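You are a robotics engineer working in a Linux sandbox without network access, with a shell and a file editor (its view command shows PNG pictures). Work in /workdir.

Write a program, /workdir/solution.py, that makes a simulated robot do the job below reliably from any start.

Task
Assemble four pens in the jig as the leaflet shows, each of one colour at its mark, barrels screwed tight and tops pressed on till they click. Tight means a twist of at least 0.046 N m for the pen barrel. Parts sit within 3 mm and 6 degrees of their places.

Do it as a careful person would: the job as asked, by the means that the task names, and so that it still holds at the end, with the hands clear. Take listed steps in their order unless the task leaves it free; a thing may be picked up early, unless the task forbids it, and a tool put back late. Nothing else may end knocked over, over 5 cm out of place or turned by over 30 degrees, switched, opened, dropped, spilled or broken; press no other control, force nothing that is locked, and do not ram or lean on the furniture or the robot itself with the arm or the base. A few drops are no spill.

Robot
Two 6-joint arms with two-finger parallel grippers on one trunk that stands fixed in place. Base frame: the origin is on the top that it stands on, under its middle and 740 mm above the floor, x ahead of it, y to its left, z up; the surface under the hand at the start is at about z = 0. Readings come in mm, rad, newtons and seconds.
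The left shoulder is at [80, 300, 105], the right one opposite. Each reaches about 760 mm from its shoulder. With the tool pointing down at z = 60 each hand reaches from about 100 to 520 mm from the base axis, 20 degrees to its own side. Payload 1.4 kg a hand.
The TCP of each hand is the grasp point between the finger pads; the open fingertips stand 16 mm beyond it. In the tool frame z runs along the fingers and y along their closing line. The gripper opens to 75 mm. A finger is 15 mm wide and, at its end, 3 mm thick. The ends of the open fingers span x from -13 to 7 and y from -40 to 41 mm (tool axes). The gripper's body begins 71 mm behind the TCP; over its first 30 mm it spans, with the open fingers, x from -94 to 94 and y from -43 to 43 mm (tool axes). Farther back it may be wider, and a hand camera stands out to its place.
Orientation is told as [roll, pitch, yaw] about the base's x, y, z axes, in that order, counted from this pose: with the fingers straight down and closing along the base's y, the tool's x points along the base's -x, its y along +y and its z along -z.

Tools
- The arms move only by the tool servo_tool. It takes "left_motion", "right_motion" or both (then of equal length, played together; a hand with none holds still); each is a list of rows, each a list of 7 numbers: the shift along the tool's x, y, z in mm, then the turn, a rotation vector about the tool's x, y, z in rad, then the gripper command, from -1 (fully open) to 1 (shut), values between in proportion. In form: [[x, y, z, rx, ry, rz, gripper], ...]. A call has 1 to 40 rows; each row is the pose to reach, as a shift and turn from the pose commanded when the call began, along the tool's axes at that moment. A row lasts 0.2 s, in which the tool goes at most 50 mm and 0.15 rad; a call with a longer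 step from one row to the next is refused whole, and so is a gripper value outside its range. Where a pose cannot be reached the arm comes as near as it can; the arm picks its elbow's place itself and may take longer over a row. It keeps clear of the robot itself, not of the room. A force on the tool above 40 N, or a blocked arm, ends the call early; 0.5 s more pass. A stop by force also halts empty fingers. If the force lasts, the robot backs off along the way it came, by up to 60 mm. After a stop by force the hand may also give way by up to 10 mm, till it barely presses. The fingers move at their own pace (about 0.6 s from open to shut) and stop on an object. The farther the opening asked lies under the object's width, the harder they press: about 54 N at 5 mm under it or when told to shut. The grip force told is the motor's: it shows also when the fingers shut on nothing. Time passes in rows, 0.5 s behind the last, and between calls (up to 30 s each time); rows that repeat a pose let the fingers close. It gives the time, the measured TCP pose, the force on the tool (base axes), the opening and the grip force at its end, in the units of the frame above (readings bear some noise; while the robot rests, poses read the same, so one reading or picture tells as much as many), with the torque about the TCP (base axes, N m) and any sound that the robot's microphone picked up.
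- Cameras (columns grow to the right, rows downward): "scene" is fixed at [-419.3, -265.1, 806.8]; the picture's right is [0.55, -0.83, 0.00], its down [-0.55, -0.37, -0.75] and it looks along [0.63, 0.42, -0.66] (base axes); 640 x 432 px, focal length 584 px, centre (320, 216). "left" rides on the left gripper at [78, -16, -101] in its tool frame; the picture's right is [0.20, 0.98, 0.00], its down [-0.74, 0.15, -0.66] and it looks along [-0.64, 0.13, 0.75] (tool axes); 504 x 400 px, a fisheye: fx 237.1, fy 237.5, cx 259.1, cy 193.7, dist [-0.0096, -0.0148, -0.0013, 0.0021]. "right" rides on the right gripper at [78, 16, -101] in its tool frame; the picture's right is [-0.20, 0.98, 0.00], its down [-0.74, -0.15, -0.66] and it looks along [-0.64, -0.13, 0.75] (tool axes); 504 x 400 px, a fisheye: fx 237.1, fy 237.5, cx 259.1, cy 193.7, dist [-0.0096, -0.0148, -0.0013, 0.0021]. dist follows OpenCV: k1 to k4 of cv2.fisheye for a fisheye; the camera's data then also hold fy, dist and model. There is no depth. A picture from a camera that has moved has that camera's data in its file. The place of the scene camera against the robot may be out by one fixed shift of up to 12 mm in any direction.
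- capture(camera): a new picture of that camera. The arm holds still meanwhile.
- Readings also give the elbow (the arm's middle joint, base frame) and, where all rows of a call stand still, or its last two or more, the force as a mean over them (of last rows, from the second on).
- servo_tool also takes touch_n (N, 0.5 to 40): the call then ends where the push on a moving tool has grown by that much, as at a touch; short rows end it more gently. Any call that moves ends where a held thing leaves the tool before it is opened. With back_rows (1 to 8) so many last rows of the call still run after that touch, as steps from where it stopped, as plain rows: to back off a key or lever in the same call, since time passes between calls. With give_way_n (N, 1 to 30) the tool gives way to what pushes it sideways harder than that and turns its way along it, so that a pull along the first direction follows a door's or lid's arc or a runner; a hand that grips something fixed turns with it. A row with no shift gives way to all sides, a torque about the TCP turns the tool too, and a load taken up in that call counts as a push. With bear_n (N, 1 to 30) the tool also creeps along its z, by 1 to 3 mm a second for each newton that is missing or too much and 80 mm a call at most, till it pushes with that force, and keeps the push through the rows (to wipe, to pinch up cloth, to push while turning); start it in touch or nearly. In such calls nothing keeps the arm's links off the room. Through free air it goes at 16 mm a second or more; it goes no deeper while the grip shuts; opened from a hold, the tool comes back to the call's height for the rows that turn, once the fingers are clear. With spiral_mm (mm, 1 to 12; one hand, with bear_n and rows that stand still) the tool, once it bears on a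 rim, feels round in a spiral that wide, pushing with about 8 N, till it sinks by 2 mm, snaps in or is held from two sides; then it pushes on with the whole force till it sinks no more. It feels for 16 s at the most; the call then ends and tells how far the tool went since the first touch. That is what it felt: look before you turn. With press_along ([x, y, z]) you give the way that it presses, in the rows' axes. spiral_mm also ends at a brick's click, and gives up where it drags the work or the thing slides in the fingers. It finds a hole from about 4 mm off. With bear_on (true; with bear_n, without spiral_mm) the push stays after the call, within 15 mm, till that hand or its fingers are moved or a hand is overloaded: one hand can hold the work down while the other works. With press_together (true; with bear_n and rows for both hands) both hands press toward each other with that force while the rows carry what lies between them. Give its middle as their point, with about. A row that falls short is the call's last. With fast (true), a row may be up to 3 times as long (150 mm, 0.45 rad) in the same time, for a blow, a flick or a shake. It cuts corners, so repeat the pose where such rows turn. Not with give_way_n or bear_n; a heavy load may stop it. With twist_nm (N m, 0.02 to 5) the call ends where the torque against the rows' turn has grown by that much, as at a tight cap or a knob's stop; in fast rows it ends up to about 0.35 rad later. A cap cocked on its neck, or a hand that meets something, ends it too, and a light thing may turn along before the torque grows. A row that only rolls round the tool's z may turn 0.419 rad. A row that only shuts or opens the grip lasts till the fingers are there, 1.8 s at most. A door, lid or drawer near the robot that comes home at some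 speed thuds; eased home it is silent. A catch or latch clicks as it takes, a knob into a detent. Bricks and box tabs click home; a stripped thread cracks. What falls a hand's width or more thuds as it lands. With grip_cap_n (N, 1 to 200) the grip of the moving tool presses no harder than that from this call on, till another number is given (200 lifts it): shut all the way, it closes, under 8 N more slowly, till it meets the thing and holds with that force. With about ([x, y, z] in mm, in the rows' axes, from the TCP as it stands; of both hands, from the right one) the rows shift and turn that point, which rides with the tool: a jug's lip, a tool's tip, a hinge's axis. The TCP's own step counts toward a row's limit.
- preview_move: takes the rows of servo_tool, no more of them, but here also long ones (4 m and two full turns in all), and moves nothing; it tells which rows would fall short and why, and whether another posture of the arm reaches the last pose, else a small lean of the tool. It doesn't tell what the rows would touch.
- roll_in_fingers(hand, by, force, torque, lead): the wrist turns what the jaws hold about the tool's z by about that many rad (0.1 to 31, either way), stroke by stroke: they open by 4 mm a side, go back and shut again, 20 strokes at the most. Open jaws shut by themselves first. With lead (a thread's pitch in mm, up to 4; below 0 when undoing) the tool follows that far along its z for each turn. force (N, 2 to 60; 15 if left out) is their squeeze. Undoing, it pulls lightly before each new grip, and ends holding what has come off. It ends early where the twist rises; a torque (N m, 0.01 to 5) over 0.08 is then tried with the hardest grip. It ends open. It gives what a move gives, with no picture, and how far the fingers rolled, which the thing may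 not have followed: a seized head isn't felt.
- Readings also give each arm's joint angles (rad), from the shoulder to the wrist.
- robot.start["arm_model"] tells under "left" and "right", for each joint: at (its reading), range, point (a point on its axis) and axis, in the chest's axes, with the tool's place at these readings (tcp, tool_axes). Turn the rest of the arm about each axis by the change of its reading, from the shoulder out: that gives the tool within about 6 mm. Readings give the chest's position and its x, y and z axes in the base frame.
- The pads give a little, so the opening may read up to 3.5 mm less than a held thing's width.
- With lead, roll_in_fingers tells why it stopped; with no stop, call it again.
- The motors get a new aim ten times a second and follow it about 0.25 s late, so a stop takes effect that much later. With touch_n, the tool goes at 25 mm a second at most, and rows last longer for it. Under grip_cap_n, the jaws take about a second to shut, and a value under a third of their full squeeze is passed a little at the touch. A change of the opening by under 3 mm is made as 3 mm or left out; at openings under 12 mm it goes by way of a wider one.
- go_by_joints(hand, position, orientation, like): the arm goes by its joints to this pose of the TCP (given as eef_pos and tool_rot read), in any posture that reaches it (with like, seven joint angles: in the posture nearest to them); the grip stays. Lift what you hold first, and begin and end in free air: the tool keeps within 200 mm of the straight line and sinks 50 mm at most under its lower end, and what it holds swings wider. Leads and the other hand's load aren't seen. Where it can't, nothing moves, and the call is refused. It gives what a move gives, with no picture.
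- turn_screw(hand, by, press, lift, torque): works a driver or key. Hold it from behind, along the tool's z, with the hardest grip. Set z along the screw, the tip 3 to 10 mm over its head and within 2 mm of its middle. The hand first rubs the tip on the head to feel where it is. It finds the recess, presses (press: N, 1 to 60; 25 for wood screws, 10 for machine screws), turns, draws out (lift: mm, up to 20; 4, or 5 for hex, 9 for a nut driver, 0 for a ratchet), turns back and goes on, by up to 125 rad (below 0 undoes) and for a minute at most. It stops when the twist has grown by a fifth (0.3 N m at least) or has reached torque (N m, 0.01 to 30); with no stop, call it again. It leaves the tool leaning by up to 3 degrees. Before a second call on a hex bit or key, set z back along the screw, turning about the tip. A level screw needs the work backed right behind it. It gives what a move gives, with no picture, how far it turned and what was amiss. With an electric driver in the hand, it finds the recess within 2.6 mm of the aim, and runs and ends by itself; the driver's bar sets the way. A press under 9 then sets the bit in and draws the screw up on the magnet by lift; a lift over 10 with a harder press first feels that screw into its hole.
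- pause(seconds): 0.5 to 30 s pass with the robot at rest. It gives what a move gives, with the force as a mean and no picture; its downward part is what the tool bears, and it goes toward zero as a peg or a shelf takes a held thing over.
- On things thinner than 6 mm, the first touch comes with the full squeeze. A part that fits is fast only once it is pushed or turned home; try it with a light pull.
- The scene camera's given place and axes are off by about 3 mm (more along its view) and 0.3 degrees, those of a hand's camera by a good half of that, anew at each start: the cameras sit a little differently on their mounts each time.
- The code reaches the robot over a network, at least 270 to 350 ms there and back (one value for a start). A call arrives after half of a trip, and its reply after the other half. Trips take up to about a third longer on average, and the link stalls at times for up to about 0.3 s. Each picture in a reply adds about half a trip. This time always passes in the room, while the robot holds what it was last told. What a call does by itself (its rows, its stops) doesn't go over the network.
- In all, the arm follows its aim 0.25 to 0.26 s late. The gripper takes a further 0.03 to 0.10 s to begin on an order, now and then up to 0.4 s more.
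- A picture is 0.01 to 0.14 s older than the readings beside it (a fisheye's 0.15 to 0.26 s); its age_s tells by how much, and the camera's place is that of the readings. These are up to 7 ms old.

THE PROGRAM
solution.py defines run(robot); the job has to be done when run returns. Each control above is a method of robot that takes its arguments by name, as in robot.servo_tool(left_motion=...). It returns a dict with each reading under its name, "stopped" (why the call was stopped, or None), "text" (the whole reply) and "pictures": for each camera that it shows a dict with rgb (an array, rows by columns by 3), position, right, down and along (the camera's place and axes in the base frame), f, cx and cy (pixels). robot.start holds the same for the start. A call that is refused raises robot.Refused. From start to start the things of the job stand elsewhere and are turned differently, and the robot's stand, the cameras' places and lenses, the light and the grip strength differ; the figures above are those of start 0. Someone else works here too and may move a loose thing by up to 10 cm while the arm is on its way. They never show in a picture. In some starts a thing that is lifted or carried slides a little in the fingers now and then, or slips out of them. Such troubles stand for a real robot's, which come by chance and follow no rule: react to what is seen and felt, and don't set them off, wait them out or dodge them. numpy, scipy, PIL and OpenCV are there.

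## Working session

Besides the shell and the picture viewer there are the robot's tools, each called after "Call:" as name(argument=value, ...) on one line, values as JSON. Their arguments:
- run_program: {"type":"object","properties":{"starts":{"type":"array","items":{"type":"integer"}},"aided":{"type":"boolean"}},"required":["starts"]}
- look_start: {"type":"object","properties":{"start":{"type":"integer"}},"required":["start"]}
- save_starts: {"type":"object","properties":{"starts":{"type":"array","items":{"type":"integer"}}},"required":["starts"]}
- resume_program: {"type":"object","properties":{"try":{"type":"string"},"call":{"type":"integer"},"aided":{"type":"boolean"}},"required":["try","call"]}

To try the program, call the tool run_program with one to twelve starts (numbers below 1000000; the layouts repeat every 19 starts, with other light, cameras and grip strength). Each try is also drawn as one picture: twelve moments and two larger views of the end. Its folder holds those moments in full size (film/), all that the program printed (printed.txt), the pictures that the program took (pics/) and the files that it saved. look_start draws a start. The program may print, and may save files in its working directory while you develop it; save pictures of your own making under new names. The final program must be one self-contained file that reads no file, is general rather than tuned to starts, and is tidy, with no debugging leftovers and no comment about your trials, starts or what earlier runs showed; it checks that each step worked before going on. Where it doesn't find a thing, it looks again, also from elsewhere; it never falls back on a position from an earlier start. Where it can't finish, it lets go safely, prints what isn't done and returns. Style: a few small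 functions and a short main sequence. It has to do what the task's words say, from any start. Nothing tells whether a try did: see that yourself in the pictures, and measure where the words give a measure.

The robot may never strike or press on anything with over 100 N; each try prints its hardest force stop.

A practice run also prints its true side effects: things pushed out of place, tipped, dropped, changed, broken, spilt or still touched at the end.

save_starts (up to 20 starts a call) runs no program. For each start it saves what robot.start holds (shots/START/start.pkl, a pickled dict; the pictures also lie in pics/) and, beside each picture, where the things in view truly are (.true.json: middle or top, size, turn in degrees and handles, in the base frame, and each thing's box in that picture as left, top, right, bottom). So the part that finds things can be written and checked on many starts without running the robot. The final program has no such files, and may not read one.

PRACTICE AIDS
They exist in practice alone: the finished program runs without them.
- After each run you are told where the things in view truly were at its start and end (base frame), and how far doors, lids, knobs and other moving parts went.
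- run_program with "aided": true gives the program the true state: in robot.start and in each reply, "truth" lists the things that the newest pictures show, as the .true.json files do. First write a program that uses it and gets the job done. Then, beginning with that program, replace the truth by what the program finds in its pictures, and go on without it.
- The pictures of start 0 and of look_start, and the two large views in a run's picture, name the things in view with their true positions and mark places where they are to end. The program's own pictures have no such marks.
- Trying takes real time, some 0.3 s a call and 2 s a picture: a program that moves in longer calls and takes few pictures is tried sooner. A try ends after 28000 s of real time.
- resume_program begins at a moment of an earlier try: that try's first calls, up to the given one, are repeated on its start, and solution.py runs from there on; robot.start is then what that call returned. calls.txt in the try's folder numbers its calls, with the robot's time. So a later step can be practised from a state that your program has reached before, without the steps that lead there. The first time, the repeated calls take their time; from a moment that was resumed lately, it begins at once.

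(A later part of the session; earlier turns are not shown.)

```bash
sed -n 1,460p /workdir/solution.py
```

```text
"""Assembles four click pens in their jig: grips, refills, barrels, tops.

The arms' readings are too loose for these parts, so every picture is matched
against a model of the bench, which tells where the hands and parts truly are.
Lengths are in mm; poses are 4 x 4 matrices in the base frame.
"""
import itertools
from collections import namedtuple
from contextlib import suppress
from operator import itemgetter

import cv2
import numpy as np
from scipy.linalg import expm
from scipy.ndimage import map_coordinates
from scipy.optimize import least_squares, linear_sum_assignment
from scipy.spatial import ConvexHull
from scipy.spatial.transform import Rotation

COLOURS = ("blue", "red", "green", "black")
X, Y, Z = np.eye(3)
FINGERS_DOWN = np.diag([-1.0, 1.0, -1.0, 1.0])
inv, norm, first = np.linalg.inv, np.linalg.norm, itemgetter(0)


class Trouble(Exception):
    """A step that did not work."""


# ---------------------------------------------------------------- geometry

def frame(position=(0, 0, 0), turn=(0, 0, 0)):
    pose = np.eye(4)
    pose[:3, :3] = cv2.Rodrigues(np.array(turn, float))[0]
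    pose[:3, 3] = position
    return pose


def frame_of(position, axes):
    return frame(position, Rotation.from_matrix(np.transpose(axes)).as_rotvec())


def turn_of(pose):
    return Rotation.from_matrix(pose[:3, :3]).as_rotvec()


def apply(pose, points):
    return np.asarray(points, float) @ pose[:3, :3].T + pose[:3, 3]


def wrap(angle, period=2 * np.pi):
    return (angle + period / 2) % period - period / 2


def bearing(vector):
    return np.arctan2(vector[1], vector[0])


def hinge(axis, point):
    """The twist that turns about a line."""
    return np.r_[axis, np.cross(point, axis)]


def slide(axis):
    return np.r_[0, 0, 0, axis]


def motion(twist):
    a, b, c, x, y, z = twist
    return expm(np.array([[0, -c, b, x], [c, 0, -a, y], [-b, a, 0, z], [0, 0, 0, 0]]))


def upright(point, heading):
    return frame(point, Z * heading)


def attitude(heading, tilt):
    """Fingers down, leaning out by tilt toward the compass direction heading."""
    return frame(turn=Z * heading) @ frame(turn=-Y * tilt) @ FINGERS_DOWN


# ---------------------------------------------------------------- shapes

class Solid:
    """A convex piece of a body. The outline of a dark one is measured in pictures."""

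    def __init__(self, points, dark=False):
        self.points, self.dark = np.array(points, float), dark
        self.planes = np.unique(ConvexHull(self.points).equations.round(4), axis=0)


def lathe(profile, dark=False, sides=20, at=(0, 0)):
    """A turned solid from its (radius, height) pairs."""
    angles = np.arange(sides) * 2 * np.pi / sides
    ring = np.c_[np.cos(angles), np.sin(angles)]
    return Solid([[*(at + radius * point), height] for radius, height in profile for point in ring], dark)


def rod(radius, low, high, **details):
    return lathe([(radius, low), (radius, high)], **details)


def block(xs, ys, zs, dark=False):
    return Solid(list(itertools.product(xs, ys, zs)), dark)


def rack(half_width, bore):
    holes = [rod(bore, 30, 30.02, dark=True, at=(50 * k - 75, 0)) for k in range(4)]
    return [block((-100, 100), (-half_width, half_width), (0, 30)), *holes]


def hand_shape(opening):
    sections = [(15.5, 6.2, -5.8, 0.0, 0.0, 2.8, 2.2), (-11.2, 6.3, -29.4, 0.8, 0.9, 7.5, 5.0),
                (-52.0, 6.4, -66.5, 3.3, 3.6, 24.4, 15.0)]
    rings = [[[near, a, z], [far, b, z], [near, c, z], [far, d, z]]
             for z, near, far, a, b, c, d in sections]
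    fingers = [Solid((np.array(lower + upper) + Y * opening / 2) * (1, side, 1), dark=True)
               for side in (1, -1) for lower, upper in zip(rings, rings[1:])]
    roots = [block((-66, 7), side * (opening / 2 + np.array([2, 25])), (-66, -52)) for side in (1, -1)]
    return fingers + roots + [block((-94, 5), (-50, 50), (-100, -62)), rod(36, -190, -100, sides=8)]


SHAPES = {
    "grip": [rod(7.09, 16, 50, dark=True, sides=6), rod(4.7, 50, 60), lathe([(2, 0), (6, 16)], sides=8)],
    "refill": [rod(2.6, 53.7, 98, dark=True), rod(2.0, 0, 53.7, sides=8)],
    "barrel": [rod(6.33, 5, 70, dark=True), rod(7, 0, 5)],
    "top": [lathe([(6.35, 30), (6.35, 40), (5.4, 44)], dark=True), rod(3.3, 44, 54, sides=8),
            rod(3.5, 22, 30, sides=8), block((-1.5, 1.5), (-10, -6), (0, 40))],
    "mark": [block((-19, 19), (-6.63, 6.63), (0, 0.02), dark=True)],
}
FIXTURES = {
    "grip": rack(25, 7.3),
    "refill": rack(25, 2.8),
    "barrel": rack(16, 6.55),
    "top": [block((-100, 100), (-6, 6), (0, 45))],
    "mark": [rod(16, 4, 34, at=(56 * k - 84, 28.8)) for k in range(4)]
    + [rod(3.85, 4, 5, dark=True, at=(x, 41.5)) for x in (-55.8, 55.8)],
}
# Each kind stands in a row of four: pitch, height of the feet, height of the colour in view.
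ROWS = {"grip": (50, 3, 40), "refill": (50, 3, 79), "barrel": (50, 3, 51),
        "top": (50, 15, 52), "mark": (56, 4.6, 4.6)}


class Body:
    def __init__(self, kind, colour, solids, pose):
        self.kind, self.colour, self.solids, self.pose = kind, colour, solids, pose

    def __str__(self):
        return f"{self.colour} {self.kind}"

    def point(self, height):
        return apply(self.pose, Z * height)

    def outside(self, other):
        """For each pair of solids, how far the other's lies beyond the best face of this one's."""
        corners = [apply(inv(self.pose) @ other.pose, solid.points) for solid in other.solids]
        return np.array([[(points @ solid.planes[:, :3].T + solid.planes[:, 3]).min(0).max()
                          for points in corners] for solid in self.solids])

    def gap(self, other):
        return np.maximum(self.outside(other), other.outside(self).T).min()


class Freedom:
    """Ways in which some bodies and cameras may be off together; each twist is one sigma long."""

    def __init__(self, members, twists):
        self.members, self.twists = members, np.transpose(twists)
        self.amount = np.zeros(len(twists))

    def move(self, step):
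        self.amount += step
        shift = motion(self.twists @ step)
        for member in self.members:
            member.pose = shift @ member.pose


def play_of(members, pose, shifts, turns):
    """Freedom to shift along and turn about the axes of a pose."""
    axes, origin = pose[:3, :3].T, pose[:3, 3]
    return Freedom(members, [slide(a) * s for a, s in zip(axes, shifts) if s]
                   + [hinge(a, origin) * s for a, s in zip(axes, turns) if s])


# ---------------------------------------------------------------- pictures

def colour_labels(rgb, strict=1.0):
    """Each pixel's index in COLOURS, or -1. Less strict, it takes pale and shiny ones too."""
    image = cv2.GaussianBlur(rgb.astype(np.float32), (0, 0), 0.8) + 4
    grey = image.mean(2)
    image /= np.median(image[grey > np.percentile(grey, 65)], axis=0)
    r, g, b = image.transpose(2, 0, 1)
    labels = np.full(grey.shape, -1)
    labels[image.max(2) < 0.42 ** strict] = 3
    labels[(b > 1.35 ** strict * g) & (b > 1.5 ** strict * r) & (b > 0.15)] = 0
    labels[(r > 1.7 ** strict * g) & (r > 1.6 ** strict * b) & (r > 0.2)] = 1
    labels[(g > 1.35 ** strict * r) & (g > 1.2 ** strict * b) & (g > 0.12)] = 2
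    return labels


def lookup(labels, pixels):
    return map_coordinates(labels, pixels.T[::-1], order=0, mode="nearest")


def silhouette(points, eye, spacing):
    """Points along the outline of a convex solid as seen from eye, and their directions."""
    rays = points - eye
    ahead = rays.mean(0) / norm(rays.mean(0))
    across = np.cross(ahead, (0.3, 0.5, 0.81))
    flat = np.c_[rays @ across, rays @ np.cross(ahead, across)] / (rays @ ahead)[:, None]
    corners = points[cv2.convexHull((1000 * flat).astype(np.float32), returnPoints=False).ravel()]
    sides = np.roll(corners, -1, axis=0) - corners
    lengths = norm(sides, axis=1)
    ends = np.r_[0, np.cumsum(lengths)]
    marks = np.arange(spacing / 2, ends[-1], spacing)
    side = np.searchsorted(ends, marks) - 1
    directions = sides[side] / lengths[side, None]
    return corners[side] + directions * (marks - ends[side])[:, None], directions


class View:
    """A fisheye picture, with the pose of its camera and the hand that carries it."""

    def __init__(self, picture, pose, hand):
        self.picture, self.pose, self.hand = picture, pose, hand
        self.focal = np.array([picture["f"], picture["fy"]])
        self.centre = np.array([picture["cx"], picture["cy"]])
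        self.lens = np.r_[picture["dist"][::-1], 1]
        self.ink = cv2.GaussianBlur(picture["rgb"].astype(np.float32), (0, 0), 0.6).min(2)
        self.labels, self.tints = colour_labels(picture["rgb"]), colour_labels(picture["rgb"], 0.55)

    def project(self, points):
        local = apply(inv(self.pose), points)
        radius = norm(local[..., :2], axis=-1, keepdims=True) + 1e-9
        angle = np.arctan2(radius, local[..., 2:])
        bent = angle * np.polyval(self.lens, np.minimum(angle, 1.5) ** 2)
        return local[..., :2] / radius * bent * self.focal + self.centre

    def rays(self, pixels):
        flat = (pixels - self.centre) / self.focal
        angle = bent = norm(flat, axis=-1, keepdims=True) + 1e-9
        for _ in range(8):
            angle = bent / np.polyval(self.lens, angle ** 2)
        return np.c_[flat / bent * np.sin(angle), np.cos(angle)] @ self.pose[:3, :3].T

    def drop(self, pixels, height):
        """Where the rays through these pixels cross a level plane."""
        rays = self.rays(pixels)
        return self.pose[:3, 3] + rays * (height - self.pose[2, 3]) / rays[:, 2:]

    def inside(self, pixels, margin=6):
        size = np.array(self.ink.shape[::-1])
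        return (((pixels > margin) & (pixels < size - 1 - margin)).all(-1)
                & (norm(pixels - self.centre, axis=-1) < 246 - margin))

    def crossings(self, points, body, solid, margin=0):
        """Where the lines from the camera (0) to some points (1) enter and leave a solid."""
        eye, ends = apply(inv(body.pose), self.pose[:3, 3]), apply(inv(body.pose), points)
        slope = (ends - eye) @ solid.planes[:, :3].T + 1e-9
        cross = (margin - solid.planes[:, :3] @ eye - solid.planes[:, 3]) / slope
        return np.where(slope < 0, cross, 0).max(1, initial=0), np.where(slope > 0, cross, np.inf).min(1)

    def visible(self, points, owners, bodies):
        """Which points of their (body, solid) owners show, with nothing in front and nothing dark behind."""
        clear = self.inside(self.project(points))
        for body in dict.fromkeys([*bodies, self.hand]):
            own = owners[:, 0] == id(body)
            for solid in body.solids:
                enter, leave = self.crossings(points, body, solid, np.where(own & (not solid.dark), -0.3, 0.8)[:, None])
                clear &= (enter >= np.minimum(leave, 3 if solid.dark else 1)) | (own & (owners[:, 1] == id(solid)))
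        return clear

    def overlap(self, part, bodies):
        """Of the pixels that the model or the picture gives to a part, the share that both do."""
        corners = self.project(apply(part.pose, np.vstack([solid.points for solid in part.solids])))
        (left, top), (right, bottom) = np.clip([corners.min(0) - 6, corners.max(0) + 6], 0, 2 * self.centre).round()
        pixels = np.mgrid[left:right, top:bottom].reshape(2, -1).T
        pixels = pixels[self.inside(pixels)]
        points = self.pose[:3, 3] + self.rays(pixels)
        depth, shown = np.full(len(pixels), np.inf), np.zeros(len(pixels))
        for body in dict.fromkeys([part, *bodies, self.hand]):
            for solid in body.solids:
                enter, leave = self.crossings(points, body, solid)
                nearer = enter < np.minimum(leave, depth)
                depth[nearer] = enter[nearer]
                shown[nearer] = solid.dark if body is part else -(solid.dark or body.kind == "hand")
        seen = (lookup(self.labels, pixels) == COLOURS.index(part.colour)) & (shown >= 0)
        return (seen & (shown > 0)).sum() / max((seen | (shown > 0)).sum(), 1)

    def features(self, targets, bodies, outline):
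        """Visible points of the targets' dark solids, on their outlines or inside them."""
        found = []
        for k, body in enumerate(targets):
            for solid in (s for s in body.solids if s.dark):
                corners = apply(body.pose, solid.points)
                points, directions = silhouette(corners, self.pose[:3, 3], 1.5 if outline else 8)
                if not outline:
                    points = 0.5 * points + 0.5 * corners.mean(0)
                found += [(p, d, k, (id(body), id(solid))) for p, d in zip(points, directions)]
        points, directions, index, owners = map(np.array, zip(*found))
        keep = self.visible(points, owners, bodies)
        return points[keep], directions[keep], index[keep]

    def edges(self, targets, bodies, reach):
        """Looks across the expected outlines for the step from a part to what is behind it."""
        points, directions, index = self.features(targets, bodies, outline=True)
        pixels = self.project(points)
        along = self.project(points + 0.01 * directions) - pixels
        along /= norm(along, axis=1, keepdims=True) + 1e-12
        outward = along[:, ::-1] * (1, -1)
        offsets = np.arange(-reach - 1.5, reach + 1.6, 0.5)
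        line = pixels[:, None] + outward[:, None] * offsets[:, None]
        ink = np.mean([map_coordinates(self.ink, (line + k * along[:, None]).T[::-1], order=1).T
                       for k in (-1, 0, 1)], axis=0)
        rise = ink[:, 4:] - ink[:, :-4]
        peak = np.argmax(rise[:, 1:-1], axis=1) + 1
        a, b, c = (rise[np.arange(len(rise)), peak + k] for k in (-1, 0, 1))
        offset = offsets[2:-2][peak] + 0.25 * (a - c) / np.minimum(a - 2 * b + c, -1e-6)
        pixels = pixels + outward * np.clip(offset, -reach, reach)[:, None]
        colours = np.array([COLOURS.index(body.colour) for body in targets])[index]
        good = ((b > 10) & (b >= a) & (b >= c) & (lookup(self.tints, pixels - 1.5 * outward) == colours)
                & (lookup(self.labels, pixels + 2.5 * outward) != colours))
        local = np.array([inv(body.pose) for body in targets])[index]
        local = np.einsum("nij,nj->ni", local, np.c_[points, np.ones(len(points))])
        return index[good], local[good], pixels[good], outward[good]

    def sensitivity(self, points, index, targets, freedoms):
        """Pixel shift of each point for one sigma of each freedom."""
        pixels = self.project(points)
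        slope = np.stack([self.project(points + 0.01 * a) - pixels for a in (X, Y, Z)], -1) / 0.01
        wrench = np.concatenate([np.cross(points[:, None], slope), slope], -1)
        signs = [np.array([(t in f.members) - (self in f.members) for t in targets]) for f in freedoms]
        return np.concatenate([wrench @ f.twists * sign[index, None, None]
                               for f, sign in zip(freedoms, signs)], -1)

    def distances(self):
        """For each colour, how far each pixel lies from its patches; below zero within them."""
        def spread(mask):
            return cv2.distanceTransform(mask.astype(np.uint8), cv2.DIST_L2, 5)
        return np.array([np.minimum(spread(self.labels != k), 10) - np.minimum(spread(self.labels == k), 2)
                         for k in range(4)])


def advance(freedoms, step):
    for freedom in freedoms:
        freedom.move(step[:len(freedom.amount)])
        step = step[len(freedom.amount):]


def align(views, targets, bodies, freedom):
    """Rough fit: searches one freedom at random till the targets lie on patches of their colours."""
    colours = np.array([COLOURS.index(body.colour) for body in targets])
    marks = []
    for view in views:
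        points, _, index = view.features(targets, bodies, outline=False)
        marks.append((view.project(points), view.sensitivity(points, index, targets, [freedom]),
                      colours[index], view.distances()))
    random = np.random.default_rng(0)
    best = np.zeros((1, len(freedom.amount)))
    for spread in 1.3 * 0.6 ** np.arange(6):
        trials = best[random.integers(len(best), size=800)]
        trials = np.r_[best, trials + spread * random.normal(size=trials.shape)]
        cost = 2 * ((freedom.amount + trials) ** 2).sum(1)
        for pixels, slopes, colour, distances in marks:
            column, row = np.moveaxis(pixels[..., None] + slopes @ trials.T, 1, 0)
            layer = np.broadcast_to(colour[:, None], row.shape)
            cost += map_coordinates(distances, [layer, row, column], order=1, mode="nearest").sum(0)
        best = trials[np.argsort(cost)[:12]]
    freedom.move(best[0])


def fit(views, targets, bodies, freedoms, reaches=(5, 3, 2)):
    """Fine fit: moves the freedoms till the outlines lie on the pictures' edges.

    Returns how many edge points bear out each target."""
    for reach in reaches:
        edges = [view.edges(targets, bodies, reach) for view in views]
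        for _ in range(4):
            poses = np.array([body.pose for body in targets])
            slopes, misses = [], []
            for view, (index, local, pixels, outward) in zip(views, edges):
                points = np.einsum("nij,nj->ni", poses[index], local)[:, :3]
                slope = view.sensitivity(points, index, targets, freedoms)
                slopes.append(np.einsum("ni,nik->nk", outward, slope))
                misses.append(((pixels - view.project(points)) * outward).sum(1))
            slopes, misses = np.vstack(slopes), np.concatenate(misses)
            slopes = np.c_[slopes, np.full(len(misses), 0.2)]  # blur widens or narrows all outlines
            weighted = slopes.T * 2 / (1 + (4 * misses / reach) ** 2)
            amounts = np.concatenate([f.amount for f in freedoms] + [[0]])
            advance(freedoms, np.linalg.solve(weighted @ slopes + np.eye(len(amounts)),
                                              weighted @ misses - amounts))
    index = np.concatenate([e[0] for e in edges])
    return dict(zip(targets, np.bincount(index, np.exp(-(misses / 0.8) ** 2), len(targets))))

# ---------------------------------------------------------------- arms

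FRICTION = np.array([12, 20, -25, 18, 11, -13]) / 1000  # how far each joint trails its command, rad
STIFFNESS = np.array([80, 80, 80, 10, 10, 10]) * 1000  # N mm per rad
WRIST_LAG = np.array([0, 0, 0, 0.6, 0.6, 0.6])  # rows by which the wrist is later than the arm
STRETCHED = 0.7  # the elbow's angle at which the arm is as good as straight
OPEN = 75
PINCH = frame(8 * Z)  # the middle of the pads, in the tool's frame


class Arm:
    """One arm. Its true joint angles are its readings plus an offset that the pictures tell."""

    def __init__(self, robot, side):
        self.robot, self.side = robot, side
        model = robot.start["arm_model"][side]
        chest = frame_of(robot.start["chest position"], robot.start["chest axes"])
        self.used = [k for k, axis in enumerate(model["axis"]) if any(axis)]
        axes = np.array(model["axis"])[self.used] @ chest[:3, :3].T
        self.axes = axes / norm(axes, axis=1, keepdims=True)
        self.pivots = apply(chest, model["point"])[self.used]
        self.rest = np.array(model["at"])[self.used]
        self.limits = np.array(model["range"])[self.used].T
        self.rest_pose = chest @ frame_of(model["tcp"], model["tool_axes"])
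        self.offset, self.doubt = np.zeros(6), 0.04
        self.outward = np.sign(self.pivots[0, 1])
        self.opening, self.held, self.hold, self.heard = OPEN, None, None, ""
        self.read(robot.start)
        self.resync()
        self.nominal_mount = inv(self.command) @ self.camera_pose(robot.start["pictures"][side])
        self.mount = self.nominal_mount

    def forward(self, joints):
        """The tool's pose, and each joint's twist."""
        pose, twists = np.eye(4), []
        for axis, pivot, angle in zip(self.axes, self.pivots, joints - self.rest):
            twists.append(hinge(pose[:3, :3] @ axis, apply(pose, pivot)))
            pose = pose @ frame(pivot, axis * angle) @ frame(-pivot)
        return pose @ self.rest_pose, np.array(twists)

    def inverse(self, pose, joints=None):
        if joints is None:
            heading = self.heading(pose)
            joints = self.rest + np.array([-heading, 0, 0, 0, 0, wrap(bearing(-pose[:, 0]) - heading)])
        for _ in range(40):
            now, twists = self.forward(joints)
            turn = turn_of(pose @ inv(now))
            error = np.r_[turn, pose[:3, 3] - now[:3, 3] - np.cross(turn, now[:3, 3])]
            step = np.linalg.lstsq(twists.T, error, rcond=None)[0]
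            joints = joints + step / max(1, abs(step).max() / 0.4)
            if abs(step).max() < 1e-4:
                return wrap(joints)
        return joints + np.inf

    def margin(self, pose):
        """How far, at a true pose, the joints stay from their limits and the camera from the arm's foot."""
        joints = self.inverse(pose) - self.offset
        if not np.isfinite(joints).all():
            return -1
        camera = (self.forward(joints)[0] @ self.mount)[:3, 3]
        foot = norm(camera - (*self.pivots[0, :2], min(camera[2], self.pivots[1, 2]))) - 89
        return min((joints - self.limits[0]).min(), (self.limits[1] - joints).min(), joints[2] - STRETCHED, foot / 150)

    def reach(self, pose, joints=None):
        """The joint command for a true pose."""
        joints = self.inverse(pose, joints)
```

Call:
run_program(starts=[500,501,502,503,504,505,506,507,508,509,510,511], aided=false)

```text
start 500: the program ran to its end; ended at 2310 s after 773 calls; force stops 0; side effects: none; picture: runs/027_start500/film.png
truly, at the start (base frame, mm): pen grip middle [355.0, 305.0, 33.0], turned -90.0 degrees; ink refill middle [304.0, 364.0, 52.0], turned -90.0 degrees; pen grip middle [255.0, 305.0, 33.0], turned -80.0 degrees; ink refill middle [404.0, 364.0, 52.0], turned -90.0 degrees; pen grip middle [405.0, 305.0, 33.0], turned -70.0 degrees; ink refill middle [254.0, 364.0, 52.0], turned -90.0 degrees; pen grip middle [305.0, 305.0, 33.0], turned -60.0 degrees; ink refill middle [354.0, 364.0, 52.0], turned -90.0 degrees; pen barrel middle [405.0, -60.0, 38.0], turned -90.0 degrees; pen top middle [255.0, -132.0, 42.0], turned -90.0 degrees; pen barrel middle [305.0, -60.0, 38.0], turned -90.0 degrees; pen top middle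 [355.0, -132.0, 42.0], turned -90.0 degrees; pen barrel middle [355.0, -60.0, 38.0], turned -90.0 degrees; pen top middle [305.0, -132.0, 42.0], turned -90.0 degrees; pen barrel middle [255.0, -60.0, 38.0], turned -90.0 degrees; pen top middle [405.0, -132.0, 42.0], turned -90.0 degrees
truly, at the end (base frame, mm): pen grip middle [280.0, 204.0, 34.0], turned -90.0 degrees; pen grip middle [280.0, 148.0, 34.0], turned -89.0 degrees; pen grip middle [280.0, 92.0, 34.0], turned -90.0 degrees; pen grip middle [280.0, 36.0, 34.0], turned -90.0 degrees; pen barrel middle [280.0, 204.0, 91.0], turned -76.0 degrees; pen top middle [280.0, 202.0, 124.0], turned -89.0 degrees; pen barrel middle [280.0, 148.0, 91.0], turned -86.0 degrees; pen top middle [280.0, 146.0, 124.0], turned -90.0 degrees; pen barrel middle [280.0, 92.0, 91.0], turned -71.0 degrees; pen top middle [280.0, 90.0, 124.0], turned -91.0 degrees; pen barrel middle [280.0, 36.0, 91.0], turned -75.0 degrees; pen top middle [280.0, 34.0, 124.0], turned -90.0 degrees; large thumb nut middle [270.0, 530.0, 16.0], turned 90.0 degrees; large thumb nut middle [330.0, 530.0, 16.0], turned 90.0 degrees; leaflet middle [598.0, 157.0, 133.0], turned -94.0 degrees
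All four pens are assembled.

start 501: the program ran to its end; ended at 2275 s after 784 calls; force stops 0; side effects: none; picture: runs/027_start501/film.png
truly, at the start (base frame, mm): pen grip middle [305.0, 205.0, 33.0], turned -90.0 degrees; ink refill middle [254.0, 264.0, 52.0], turned -90.0 degrees; pen grip middle [205.0, 205.0, 33.0], turned -80.0 degrees; ink refill middle [354.0, 264.0, 52.0], turned -90.0 degrees; pen grip middle [355.0, 205.0, 33.0], turned -70.0 degrees; pen grip middle [255.0, 205.0, 33.0], turned -60.0 degrees; ink refill middle [304.0, 264.0, 52.0], turned -90.0 degrees; pen barrel middle [355.0, -160.0, 38.0], turned -90.0 degrees; pen top middle [205.0, -232.0, 42.0], turned -90.0 degrees; pen barrel middle [255.0, -160.0, 38.0], turned -90.0 degrees; pen top middle [305.0, -232.0, 42.0], turned -90.0 degrees; pen barrel middle [305.0, -160.0, 38.0], turned -90.0 degrees; pen top middle [255.0, -232.0, 42.0], turned -90.0 degrees; pen barrel middle [205.0, -160.0, 38.0], turned -90.0 degrees; pen top middle [355.0, -232.0, 42.0], turned -90.0 degrees; large thumb nut middle [280.0, 430.0, 16.0], turned 90.0 degrees
truly, at the end (base frame, mm): pen grip middle [230.0, 104.0, 34.0], turned -90.0 degrees; pen grip middle [230.0, 48.0, 34.0], turned -30.0 degrees; pen grip middle [230.0, -8.0, 34.0], turned -90.0 degrees; pen grip middle [230.0, -64.0, 34.0], turned -90.0 degrees; pen barrel middle [230.0, 104.0, 91.0], turned -64.0 degrees; pen top middle [230.0, 102.0, 124.0], turned -91.0 degrees; pen barrel middle [230.0, 48.0, 91.0], turned -68.0 degrees; pen top middle [230.0, 46.0, 124.0], turned -91.0 degrees; pen barrel middle [230.0, -8.0, 91.0], turned -64.0 degrees; pen top middle [230.0, -10.0,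 124.0], turned -90.0 degrees; pen barrel middle [230.0, -64.0, 91.0], turned -77.0 degrees; pen top middle [230.0, -66.0, 124.0], turned -91.0 degrees; large thumb nut middle [220.0, 430.0, 16.0], turned 90.0 degrees; large thumb nut middle [280.0, 430.0, 16.0], turned 90.0 degrees; leaflet middle [538.0, 14.0, 133.0], turned -82.0 degrees; clamp bar middle [410.0, 650.0, 22.0], turned -90.0 degrees
All four pens are assembled.

start 502: the program ran to its end; ended at 2250 s after 730 calls; force stops 0; side effects: none; picture: runs/027_start502/film.png
truly, at the start (base frame, mm): pen grip middle [355.0, 155.0, 33.0], turned -90.0 degrees; ink refill middle [304.0, 214.0, 52.0], turned -90.0 degrees; pen grip middle [255.0, 155.0, 33.0], turned -80.0 degrees; ink refill middle [404.0, 214.0, 52.0], turned -90.0 degrees; pen grip middle [405.0, 155.0, 33.0], turned -70.0 degrees; ink refill middle [254.0, 214.0, 52.0], turned -90.0 degrees; pen grip middle [305.0, 155.0, 33.0], turned -60.0 degrees; ink refill middle [354.0, 214.0, 52.0], turned -90.0 degrees; pen barrel middle [405.0, -210.0, 38.0], turned -90.0 degrees; pen top middle [255.0, -282.0, 42.0], turned -90.0 degrees; pen barrel middle [305.0, -210.0, 38.0], turned -90.0 degrees; pen top middle [355.0, -282.0, 42.0], turned -90.0 degrees; pen barrel middle [355.0, -210.0, 38.0], turned -90.0 degrees; pen top middle [305.0, -282.0, 42.0], turned -90.0 degrees; pen barrel middle [255.0, -210.0, 38.0], turned -90.0 degrees; pen top middle [405.0, -282.0, 42.0], turned -90.0 degrees
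truly, at the end (base frame, mm): pen grip middle [280.0, 54.0, 34.0], turned -150.0 degrees; pen grip middle [280.0, -2.0, 34.0], turned -90.0 degrees; pen grip middle [280.0, -58.0, 34.0], turned -90.0 degrees; pen grip middle [280.0, -114.0, 34.0], turned -88.0 degrees; pen barrel middle [280.0, 54.0, 91.0], turned -64.0 degrees; pen top middle [280.0, 52.0, 124.0], turned -90.0 degrees; pen barrel middle [280.0, -2.0, 91.0], turned -68.0 degrees; pen top middle [280.0, -4.0, 124.0], turned -90.0 degrees; pen barrel middle [280.0, -58.0, 91.0], turned -83.0 degrees; pen top middle [280.0, -60.0, 124.0], turned -90.0 degrees; pen barrel middle [280.0, -114.0, 91.0], turned -95.0 degrees; pen top middle [280.0, -116.0, 124.0], turned -91.0 degrees; large thumb nut middle [270.0, 380.0, 16.0], turned 90.0 degrees; large thumb nut middle [330.0, 380.0, 16.0], turned 90.0 degrees; leaflet middle [560.0, -34.0, 133.0], turned -94.0 degrees; clamp bar middle [460.0, 600.0, 22.0], turned -90.0 degrees
All four pens are assembled.

start 503: the program ran to its end; ended at 2276 s after 771 calls; force stops 0; side effects: none; picture: runs/027_start503/film.png
truly, at the start (base frame, mm): pen grip middle [305.0, 205.0, 33.0], turned -90.0 degrees; ink refill middle [254.0, 264.0, 52.0], turned -90.0 degrees; pen grip middle [205.0, 205.0, 33.0], turned -80.0 degrees; ink refill middle [354.0, 264.0, 52.0], turned -90.0 degrees; pen grip middle [355.0, 205.0, 33.0], turned -70.0 degrees; ink refill middle [204.0, 264.0, 52.0], turned -90.0 degrees; pen grip middle [255.0, 205.0, 33.0], turned -60.0 degrees; ink refill middle [304.0, 264.0, 52.0], turned -90.0 degrees; pen barrel middle [355.0, -160.0, 38.0], turned -90.0 degrees; pen top middle [205.0, -232.0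, 42.0], turned -90.0 degrees; pen barrel middle [255.0, -160.0, 38.0], turned -90.0 degrees; pen top middle [305.0, -232.0, 42.0], turned -90.0 degrees; pen barrel middle [305.0, -160.0, 38.0], turned -90.0 degrees; pen top middle [255.0, -232.0, 42.0], turned -90.0 degrees; pen barrel middle [205.0, -160.0, 38.0], turned -90.0 degrees; pen top middle [355.0, -232.0, 42.0], turned -90.0 degrees
truly, at the end (base frame, mm): pen grip middle [230.0, 104.0, 34.0], turned -90.0 degrees; pen grip middle [230.0, 48.0, 34.0], turned -30.0 degrees; pen grip middle [230.0, -8.0, 34.0], turned -88.0 degrees; pen grip middle [230.0, -64.0, 34.0], turned -89.0 degrees; pen barrel middle [230.0, 104.0, 91.0], turned -64.0 degrees; pen top middle [230.0, 102.0, 124.0], turned -90.0 degrees; pen barrel middle [230.0, 48.0, 91.0], turned -55.0 degrees; pen top middle [230.0, 46.0, 124.0], turned -91.0 degrees; pen barrel middle [230.0, -8.0, 91.0], turned -76.0 degrees; pen top middle [230.0, -10.0, 124.0], turned -91.0 degrees; pen barrel middle [230.0, -64.0, 91.0], turned -68.0 degrees; pen top middle [230.0, -67.0, 124.0], turned -91.0 degrees; large thumb nut middle [280.0, 430.0, 16.0], turned 90.0 degrees; leaflet middle [527.0, 5.0, 133.0], turned -89.0 degrees; clamp bar middle [410.0, 650.0, 22.0], turned -90.0 degrees
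All four pens are assembled.

start 504: the program ran to its end; ended at 2384 s after 778 calls; force stops 0; side effects: none; picture: runs/027_start504/film.png
truly, at the start (base frame, mm): pen grip middle [255.0, 205.0, 33.0], turned -90.0 degrees; ink refill middle [204.0, 264.0, 52.0], turned -90.0 degrees; pen grip middle [155.0, 205.0, 33.0], turned -80.0 degrees; ink refill middle [304.0, 264.0, 52.0], turned -90.0 degrees; pen grip middle [305.0, 205.0, 33.0], turned -70.0 degrees; ink refill middle [154.0, 264.0, 52.0], turned -90.0 degrees; ink refill middle [254.0, 264.0, 52.0], turned -90.0 degrees; pen barrel middle [305.0, -160.0, 38.0], turned -90.0 degrees; pen top middle [155.0, -232.0, 42.0], turned -90.0 degrees; pen barrel middle [205.0, -160.0, 38.0], turned -90.0 degrees; pen top middle [255.0, -232.0, 42.0], turned -90.0 degrees; pen barrel middle [255.0, -160.0, 38.0], turned -90.0 degrees; pen top middle [205.0, -232.0, 42.0], turned -90.0 degrees; pen barrel middle [155.0, -160.0, 38.0], turned -90.0 degrees; pen top middle [305.0, -232.0, 42.0], turned -90.0 degrees; large thumb nut middle [230.0, 430.0, 16.0], turned 90.0 degrees
truly, at the end (base frame, mm): pen grip middle [180.0, 104.0, 34.0], turned -89.0 degrees; pen grip middle [180.0, 48.0, 34.0], turned -30.0 degrees; pen grip middle [180.0, -8.0, 34.0], turned -89.0 degrees; pen grip middle [180.0, -64.0, 34.0], turned -27.0 degrees; pen barrel middle [180.0, 104.0, 91.0], turned -47.0 degrees; pen top middle [180.0, 102.0, 124.0], turned -89.0 degrees; pen barrel middle [180.0, 48.0, 91.0], turned -50.0 degrees; pen top middle [180.0, 46.0, 124.0], turned -90.0 degrees; pen barrel middle [180.0, -8.0, 91.0], turned -64.0 degrees; pen top middle [180.0, -10.0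, 124.0], turned -91.0 degrees; pen barrel middle [180.0, -64.0, 91.0], turned -59.0 degrees; pen top middle [180.0, -66.0, 124.0], turned -91.0 degrees; large thumb nut middle [230.0, 430.0, 16.0], turned 90.0 degrees; leaflet middle [482.0, 7.0, 133.0], turned -93.0 degrees; clamp bar middle [360.0, 650.0, 22.0], turned -90.0 degrees
All four pens are assembled.

start 505: the program ran to its end; ended at 2311 s after 769 calls; force stops 0; side effects: none; picture: runs/027_start505/film.png
truly, at the start (base frame, mm): pen grip middle [305.0, 205.0, 33.0], turned -90.0 degrees; ink refill middle [254.0, 264.0, 52.0], turned -90.0 degrees; pen grip middle [205.0, 205.0, 33.0], turned -80.0 degrees; ink refill middle [354.0, 264.0, 52.0], turned -90.0 degrees; pen grip middle [355.0, 205.0, 33.0], turned -70.0 degrees; ink refill middle [204.0, 264.0, 52.0], turned -90.0 degrees; pen grip middle [255.0, 205.0, 33.0], turned -60.0 degrees; ink refill middle [304.0, 264.0, 52.0], turned -90.0 degrees; pen barrel middle [355.0, -160.0, 38.0], turned -90.0 degrees; pen top middle [205.0, -232.0, 42.0], turned -90.0 degrees; pen barrel middle [255.0, -160.0, 38.0], turned -90.0 degrees; pen top middle [305.0, -232.0, 42.0], turned -90.0 degrees; pen barrel middle [305.0, -160.0, 38.0], turned -90.0 degrees; pen top middle [255.0, -232.0, 42.0], turned -90.0 degrees; pen barrel middle [205.0, -160.0, 38.0], turned -90.0 degrees; pen top middle [355.0, -232.0, 42.0], turned -90.0 degrees
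truly, at the end (base frame, mm): pen grip middle [230.0, 104.0, 34.0], turned -91.0 degrees; pen grip middle [230.0, 48.0, 34.0], turned -30.0 degrees; pen grip middle [230.0, -8.0, 34.0], turned -150.0 degrees; pen grip middle [230.0, -64.0, 34.0], turned -87.0 degrees; pen barrel middle [230.0, 104.0, 91.0], turned -54.0 degrees; pen top middle [230.0, 102.0, 124.0], turned -90.0 degrees; pen barrel middle [230.0, 48.0, 91.0], turned -67.0 degrees; pen top middle [230.0, 46.0, 124.0], turned -90.0 degrees; pen barrel middle [230.0, -8.0, 91.0], turned -64.0 degrees; pen top middle [230.0, -10.0, 124.0], turned -90.0 degrees; pen barrel middle [230.0, -64.0, 91.0], turned -65.0 degrees; pen top middle [230.0, -66.0, 124.0], turned -91.0 degrees; large thumb nut middle [280.0, 430.0, 16.0], turned 90.0 degrees; leaflet middle [525.0, 79.0, 133.0], turned -90.0 degrees; clamp bar middle [410.0, 650.0, 22.0], turned -90.0 degrees
All four pens are assembled.

start 506: the program ran to its end; ended at 2446 s after 824 calls; force stops 0; side effects: none; picture: runs/027_start506/film.png
truly, at the start (base frame, mm): pen grip middle [355.0, 205.0, 33.0], turned -90.0 degrees; ink refill middle [304.0, 264.0, 52.0], turned -90.0 degrees; pen grip middle [255.0, 205.0, 33.0], turned -80.0 degrees; ink refill middle [404.0, 264.0, 52.0], turned -90.0 degrees; pen grip middle [405.0, 205.0, 33.0], turned -70.0 degrees; ink refill middle [254.0, 264.0, 52.0], turned -90.0 degrees; pen grip middle [305.0, 205.0, 33.0], turned -60.0 degrees; ink refill middle [354.0, 264.0, 52.0], turned -90.0 degrees; pen barrel middle [405.0, -160.0, 38.0], turned -90.0 degrees; pen top middle [255.0, -232.0, 42.0], turned -90.0 degrees; pen barrel middle [305.0, -160.0,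 38.0], turned -90.0 degrees; pen top middle [355.0, -232.0, 42.0], turned -90.0 degrees; pen barrel middle [355.0, -160.0, 38.0], turned -90.0 degrees; pen top middle [305.0, -232.0, 42.0], turned -90.0 degrees; pen barrel middle [255.0, -160.0, 38.0], turned -90.0 degrees; pen top middle [405.0, -232.0, 42.0], turned -90.0 degrees
truly, at the end (base frame, mm): pen grip middle [280.0, 104.0, 34.0], turned -90.0 degrees; pen grip middle [280.0, 48.0, 34.0], turned -90.0 degrees; pen grip middle [280.0, -8.0, 34.0], turned -90.0 degrees; pen grip middle [280.0, -64.0, 34.0], turned -90.0 degrees; pen barrel middle [280.0, 104.0, 91.0], turned -71.0 degrees; pen top middle [280.0, 102.0, 124.0], turned -91.0 degrees; pen barrel middle [280.0, 48.0, 91.0], turned -82.0 degrees; pen top middle [280.0, 46.0, 124.0], turned -90.0 degrees; pen barrel middle [280.0, -8.0, 91.0], turned -78.0 degrees; pen top middle [280.0, -10.0, 124.0], turned -91.0 degrees; pen barrel middle [280.0, -64.0, 91.0], turned -85.0 degrees; pen top middle [280.0, -66.0, 124.0], turned -91.0 degrees; large thumb nut middle [270.0, 430.0, 16.0], turned 90.0 degrees; large thumb nut middle [330.0, 430.0, 16.0], turned 90.0 degrees; leaflet middle [568.0, -50.0, 133.0], turned -96.0 degrees
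red top: its pen leans
All four pens are assembled.

start 507: the program ran to its end; ended at 2339 s after 785 calls; force stops 0; side effects: none; picture: runs/027_start507/film.png
truly, at the start (base frame, mm): pen grip middle [305.0, 255.0, 33.0], turned -90.0 degrees; ink refill middle [254.0, 314.0, 52.0], turned -90.0 degrees; pen grip middle [205.0, 255.0, 33.0], turned -80.0 degrees; ink refill middle [354.0, 314.0, 52.0], turned -90.0 degrees; pen grip middle [355.0, 255.0, 33.0], turned -70.0 degrees; ink refill middle [204.0, 314.0, 52.0], turned -90.0 degrees; pen grip middle [255.0, 255.0, 33.0], turned -60.0 degrees; ink refill middle [304.0, 314.0, 52.0], turned -90.0 degrees; pen barrel middle [355.0, -110.0, 38.0], turned -90.0 degrees; pen top middle [205.0, -182.0, 42.0], turned -90.0 degrees; pen barrel middle [255.0, -110.0, 38.0], turned -90.0 degrees; pen top middle [305.0, -182.0, 42.0], turned -90.0 degrees; pen barrel middle [305.0, -110.0, 38.0], turned -90.0 degrees; pen top middle [255.0, -182.0, 42.0], turned -90.0 degrees; pen barrel middle [205.0, -110.0, 38.0], turned -90.0 degrees; pen top middle [355.0, -182.0, 42.0], turned -90.0 degrees
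truly, at the end (base frame, mm): pen grip middle [230.0, 154.0, 34.0], turned -88.0 degrees; pen grip middle [230.0, 98.0, 34.0], turned -30.0 degrees; pen grip middle [230.0, 42.0, 34.0], turned -90.0 degrees; pen grip middle [230.0, -14.0, 34.0], turned -91.0 degrees; pen barrel middle [230.0, 154.0, 91.0], turned -93.0 degrees; pen top middle [230.0, 152.0, 124.0], turned -89.0 degrees; pen barrel middle [230.0, 98.0, 91.0], turned -100.0 degrees; pen top middle [230.0, 96.0, 124.0], turned -90.0 degrees; pen barrel middle [230.0, 42.0, 91.0], turned -56.0 degrees; pen top middle [230.0, 40.0, 124.0], turned -91.0 degrees; pen barrel middle [230.0, -14.0, 91.0], turned -61.0 degrees; pen top middle [230.0, -16.0, 124.0], turned -90.0 degrees; large thumb nut middle [280.0, 480.0, 16.0], turned 90.0 degrees; leaflet middle [525.0, 137.0, 133.0], turned -93.0 degrees
All four pens are assembled.

start 508: the program ran to its end; ended at 1984 s after 659 calls; force stops 0; side effects: none; picture: runs/027_start508/film.png
truly, at the start (base frame, mm): pen grip middle [305.0, 205.0, 33.0], turned -90.0 degrees; ink refill middle [254.0, 264.0, 52.0], turned -90.0 degrees; pen grip middle [205.0, 205.0, 33.0], turned -80.0 degrees; ink refill middle [354.0, 264.0, 52.0], turned -90.0 degrees; pen grip middle [355.0, 205.0, 33.0], turned -70.0 degrees; ink refill middle [204.0, 264.0, 52.0], turned -90.0 degrees; pen grip middle [255.0, 205.0, 33.0], turned -60.0 degrees; ink refill middle [304.0, 264.0, 52.0], turned -90.0 degrees; pen barrel middle [355.0, -160.0, 38.0], turned -90.0 degrees; pen top middle [205.0, -232.0, 42.0], turned -90.0 degrees; pen barrel middle [255.0, -160.0, 38.0], turned -90.0 degrees; pen top middle [305.0, -232.0, 42.0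], turned -90.0 degrees; pen barrel middle [305.0, -160.0, 38.0], turned -90.0 degrees; pen top middle [255.0, -232.0, 42.0], turned -90.0 degrees; pen barrel middle [205.0, -160.0, 38.0], turned -90.0 degrees; pen top middle [355.0, -232.0, 42.0], turned -90.0 degrees
truly, at the end (base frame, mm): pen grip middle [230.0, 104.0, 34.0], turned -88.0 degrees; pen grip middle [230.0, 48.0, 34.0], turned -32.0 degrees; ink refill middle [270.0, 115.0, 6.0], turned 76.0 degrees; pen grip middle [230.0, -8.0, 34.0], turned -90.0 degrees; pen grip middle [230.0, -64.0, 34.0], turned -87.0 degrees; pen barrel middle [230.0, 104.0, 91.0], turned -64.0 degrees; pen top middle [230.0, 102.0, 124.0], turned -91.0 degrees; pen barrel middle [255.0, -160.0, 38.0], turned -90.0 degrees; pen top middle [305.0, -232.0, 42.0], turned -90.0 degrees; pen barrel middle [230.0, -8.0, 91.0], turned -79.0 degrees; pen top middle [230.0, -10.0, 124.0], turned -91.0 degrees; pen barrel middle [230.0, -64.0, 91.0], turned -88.0 degrees; pen top middle [230.0, -66.0, 124.0], turned -90.0 degrees; large thumb nut middle [220.0, 430.0, 16.0], turned 90.0 degrees; large thumb nut middle [280.0, 430.0, 16.0], turned 90.0 degrees; leaflet middle [529.0, -8.0, 133.0], turned -92.0 degrees
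red refill: the left arm did not get through: stopped in row 11 (left hand): the held thing left the tool; the commanded pose is now the measured one
red refill: it is not in the fingers
red refill: it is not where it was seen
red refill: it is not where it was seen
red refill: it is not where it was seen
red refill: it is not where it was seen
Not done: the red pen, from fitting its refill

start 509: the program ran to its end; ended at 2534 s after 833 calls; force stops 0; side effects: none; picture: runs/027_start509/film.png
truly, at the start (base frame, mm): pen grip middle [355.0, 155.0, 33.0], turned -90.0 degrees; ink refill middle [304.0, 214.0, 52.0], turned -90.0 degrees; pen grip middle [255.0, 155.0, 33.0], turned -80.0 degrees; ink refill middle [404.0, 214.0, 52.0], turned -90.0 degrees; pen grip middle [405.0, 155.0, 33.0], turned -70.0 degrees; ink refill middle [254.0, 214.0, 52.0], turned -90.0 degrees; pen grip middle [305.0, 155.0, 33.0], turned -60.0 degrees; ink refill middle [354.0, 214.0, 52.0], turned -90.0 degrees; pen barrel middle [405.0, -210.0, 38.0], turned -90.0 degrees; pen top middle [255.0, -282.0, 42.0], turned -90.0 degrees; pen barrel middle [305.0, -210.0, 38.0], turned -90.0 degrees; pen top middle [355.0, -282.0, 42.0], turned -90.0 degrees; pen barrel middle [355.0, -210.0, 38.0], turned -90.0 degrees; pen top middle [305.0, -282.0, 42.0], turned -90.0 degrees; pen barrel middle [255.0, -210.0, 38.0], turned -90.0 degrees; pen top middle [405.0, -282.0, 42.0], turned -90.0 degrees
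truly, at the end (base frame, mm): pen grip middle [280.0, 54.0, 34.0], turned -150.0 degrees; pen grip middle [280.0, -2.0, 34.0], turned -90.0 degrees; pen grip middle [280.0, -58.0, 34.0], turned -90.0 degrees; pen grip middle [280.0, -114.0, 34.0], turned -92.0 degrees; pen barrel middle [280.0, 54.0, 91.0], turned -73.0 degrees; pen top middle [280.0, 52.0, 124.0], turned -90.0 degrees; pen barrel middle [280.0, -2.0, 91.0], turned -87.0 degrees; pen top middle [280.0, -4.0, 124.0], turned -91.0 degrees; pen barrel middle [280.0, -58.0, 91.0], turned -88.0 degrees; pen top middle [280.0, -60.0, 124.0], turned -91.0 degrees; pen barrel middle [280.0, -114.0, 91.0], turned -84.0 degrees; pen top middle [280.0, -116.0, 124.0], turned -90.0 degrees; large thumb nut middle [330.0, 380.0, 16.0], turned 90.0 degrees; leaflet middle [601.0, 71.0, 133.0], turned -90.0 degrees; clamp bar middle [460.0, 600.0, 22.0], turned -90.0 degrees
All four pens are assembled.

start 510: the program ran to its end; ended at 2366 s after 776 calls; force stops 0; side effects: none; picture: runs/027_start510/film.png
truly, at the start (base frame, mm): pen grip middle [355.0, 155.0, 33.0], turned -90.0 degrees; ink refill middle [304.0, 214.0, 52.0], turned -90.0 degrees; pen grip middle [255.0, 155.0, 33.0], turned -80.0 degrees; ink refill middle [404.0, 214.0, 52.0], turned -90.0 degrees; pen grip middle [405.0, 155.0, 33.0], turned -70.0 degrees; ink refill middle [254.0, 214.0, 52.0], turned -90.0 degrees; pen grip middle [305.0, 155.0, 33.0], turned -60.0 degrees; ink refill middle [354.0, 214.0, 52.0], turned -90.0 degrees; pen barrel middle [405.0, -210.0, 38.0], turned -90.0 degrees; pen top middle [255.0, -282.0, 42.0], turned -90.0 degrees; pen barrel middle [305.0, -210.0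, 38.0], turned -90.0 degrees; pen top middle [355.0, -282.0, 42.0], turned -90.0 degrees; pen barrel middle [355.0, -210.0, 38.0], turned -90.0 degrees; pen top middle [305.0, -282.0, 42.0], turned -90.0 degrees; pen barrel middle [255.0, -210.0, 38.0], turned -90.0 degrees; pen top middle [405.0, -282.0, 42.0], turned -90.0 degrees
truly, at the end (base frame, mm): pen grip middle [280.0, 54.0, 34.0], turned -90.0 degrees; pen grip middle [280.0, -2.0, 34.0], turned -90.0 degrees; pen grip middle [280.0, -58.0, 34.0], turned -90.0 degrees; pen grip middle [280.0, -114.0, 34.0], turned -89.0 degrees; pen barrel middle [280.0, 54.0, 91.0], turned -72.0 degrees; pen top middle [280.0, 52.0, 124.0], turned -90.0 degrees; pen barrel middle [280.0, -2.0, 91.0], turned -77.0 degrees; pen top middle [280.0, -4.0, 124.0], turned -91.0 degrees; pen barrel middle [280.0, -58.0, 91.0], turned -72.0 degrees; pen top middle [280.0, -60.0, 124.0], turned -90.0 degrees; pen barrel middle [280.0, -114.0, 91.0], turned -89.0 degrees; pen top middle [280.0, -116.0, 124.0], turned -90.0 degrees; large thumb nut middle [270.0, 380.0, 16.0], turned 90.0 degrees; large thumb nut middle [330.0, 380.0, 16.0], turned 90.0 degrees; leaflet middle [563.0, -144.0, 133.0], turned -92.0 degrees; clamp bar middle [460.0, 600.0, 22.0], turned -90.0 degrees
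All four pens are assembled.

start 511: the program ran to its end; ended at 2484 s after 812 calls; force stops 0; side effects: none; picture: runs/027_start511/film.png
truly, at the start (base frame, mm): pen grip middle [355.0, 155.0, 33.0], turned -90.0 degrees; ink refill middle [304.0, 214.0, 52.0], turned -90.0 degrees; pen grip middle [255.0, 155.0, 33.0], turned -80.0 degrees; ink refill middle [404.0, 214.0, 52.0], turned -90.0 degrees; pen grip middle [405.0, 155.0, 33.0], turned -70.0 degrees; ink refill middle [254.0, 214.0, 52.0], turned -90.0 degrees; pen grip middle [305.0, 155.0, 33.0], turned -60.0 degrees; ink refill middle [354.0, 214.0, 52.0], turned -90.0 degrees; pen barrel middle [405.0, -210.0, 38.0], turned -90.0 degrees; pen top middle [255.0, -282.0, 42.0], turned -90.0 degrees; pen barrel middle [305.0, -210.0, 38.0], turned -90.0 degrees; pen top middle [355.0, -282.0, 42.0], turned -90.0 degrees; pen barrel middle [355.0, -210.0, 38.0], turned -90.0 degrees; pen top middle [305.0, -282.0, 42.0], turned -90.0 degrees; pen barrel middle [255.0, -210.0, 38.0], turned -90.0 degrees; pen top middle [405.0, -282.0, 42.0], turned -90.0 degrees
truly, at the end (base frame, mm): pen grip middle [280.0, 54.0, 34.0], turned -150.0 degrees; pen grip middle [280.0, -2.0, 34.0], turned -90.0 degrees; pen grip middle [280.0, -58.0, 34.0], turned -90.0 degrees; pen grip middle [280.0, -114.0, 34.0], turned -88.0 degrees; pen barrel middle [280.0, 54.0, 91.0], turned -62.0 degrees; pen top middle [280.0, 51.0, 124.0], turned -88.0 degrees; pen barrel middle [280.0, -2.0, 91.0], turned -77.0 degrees; pen top middle [280.0, -4.0, 124.0], turned -91.0 degrees; pen barrel middle [280.0, -58.0, 91.0], turned -92.0 degrees; pen top middle [280.0, -60.0, 124.0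], turned -91.0 degrees; pen barrel middle [280.0, -114.0, 91.0], turned -89.0 degrees; pen top middle [280.0, -116.0, 124.0], turned -91.0 degrees; large thumb nut middle [330.0, 380.0, 16.0], turned 90.0 degrees; leaflet middle [597.0, 65.0, 133.0], turned -86.0 degrees; clamp bar middle [460.0, 600.0, 22.0], turned -90.0 degrees
All four pens are assembled.
```

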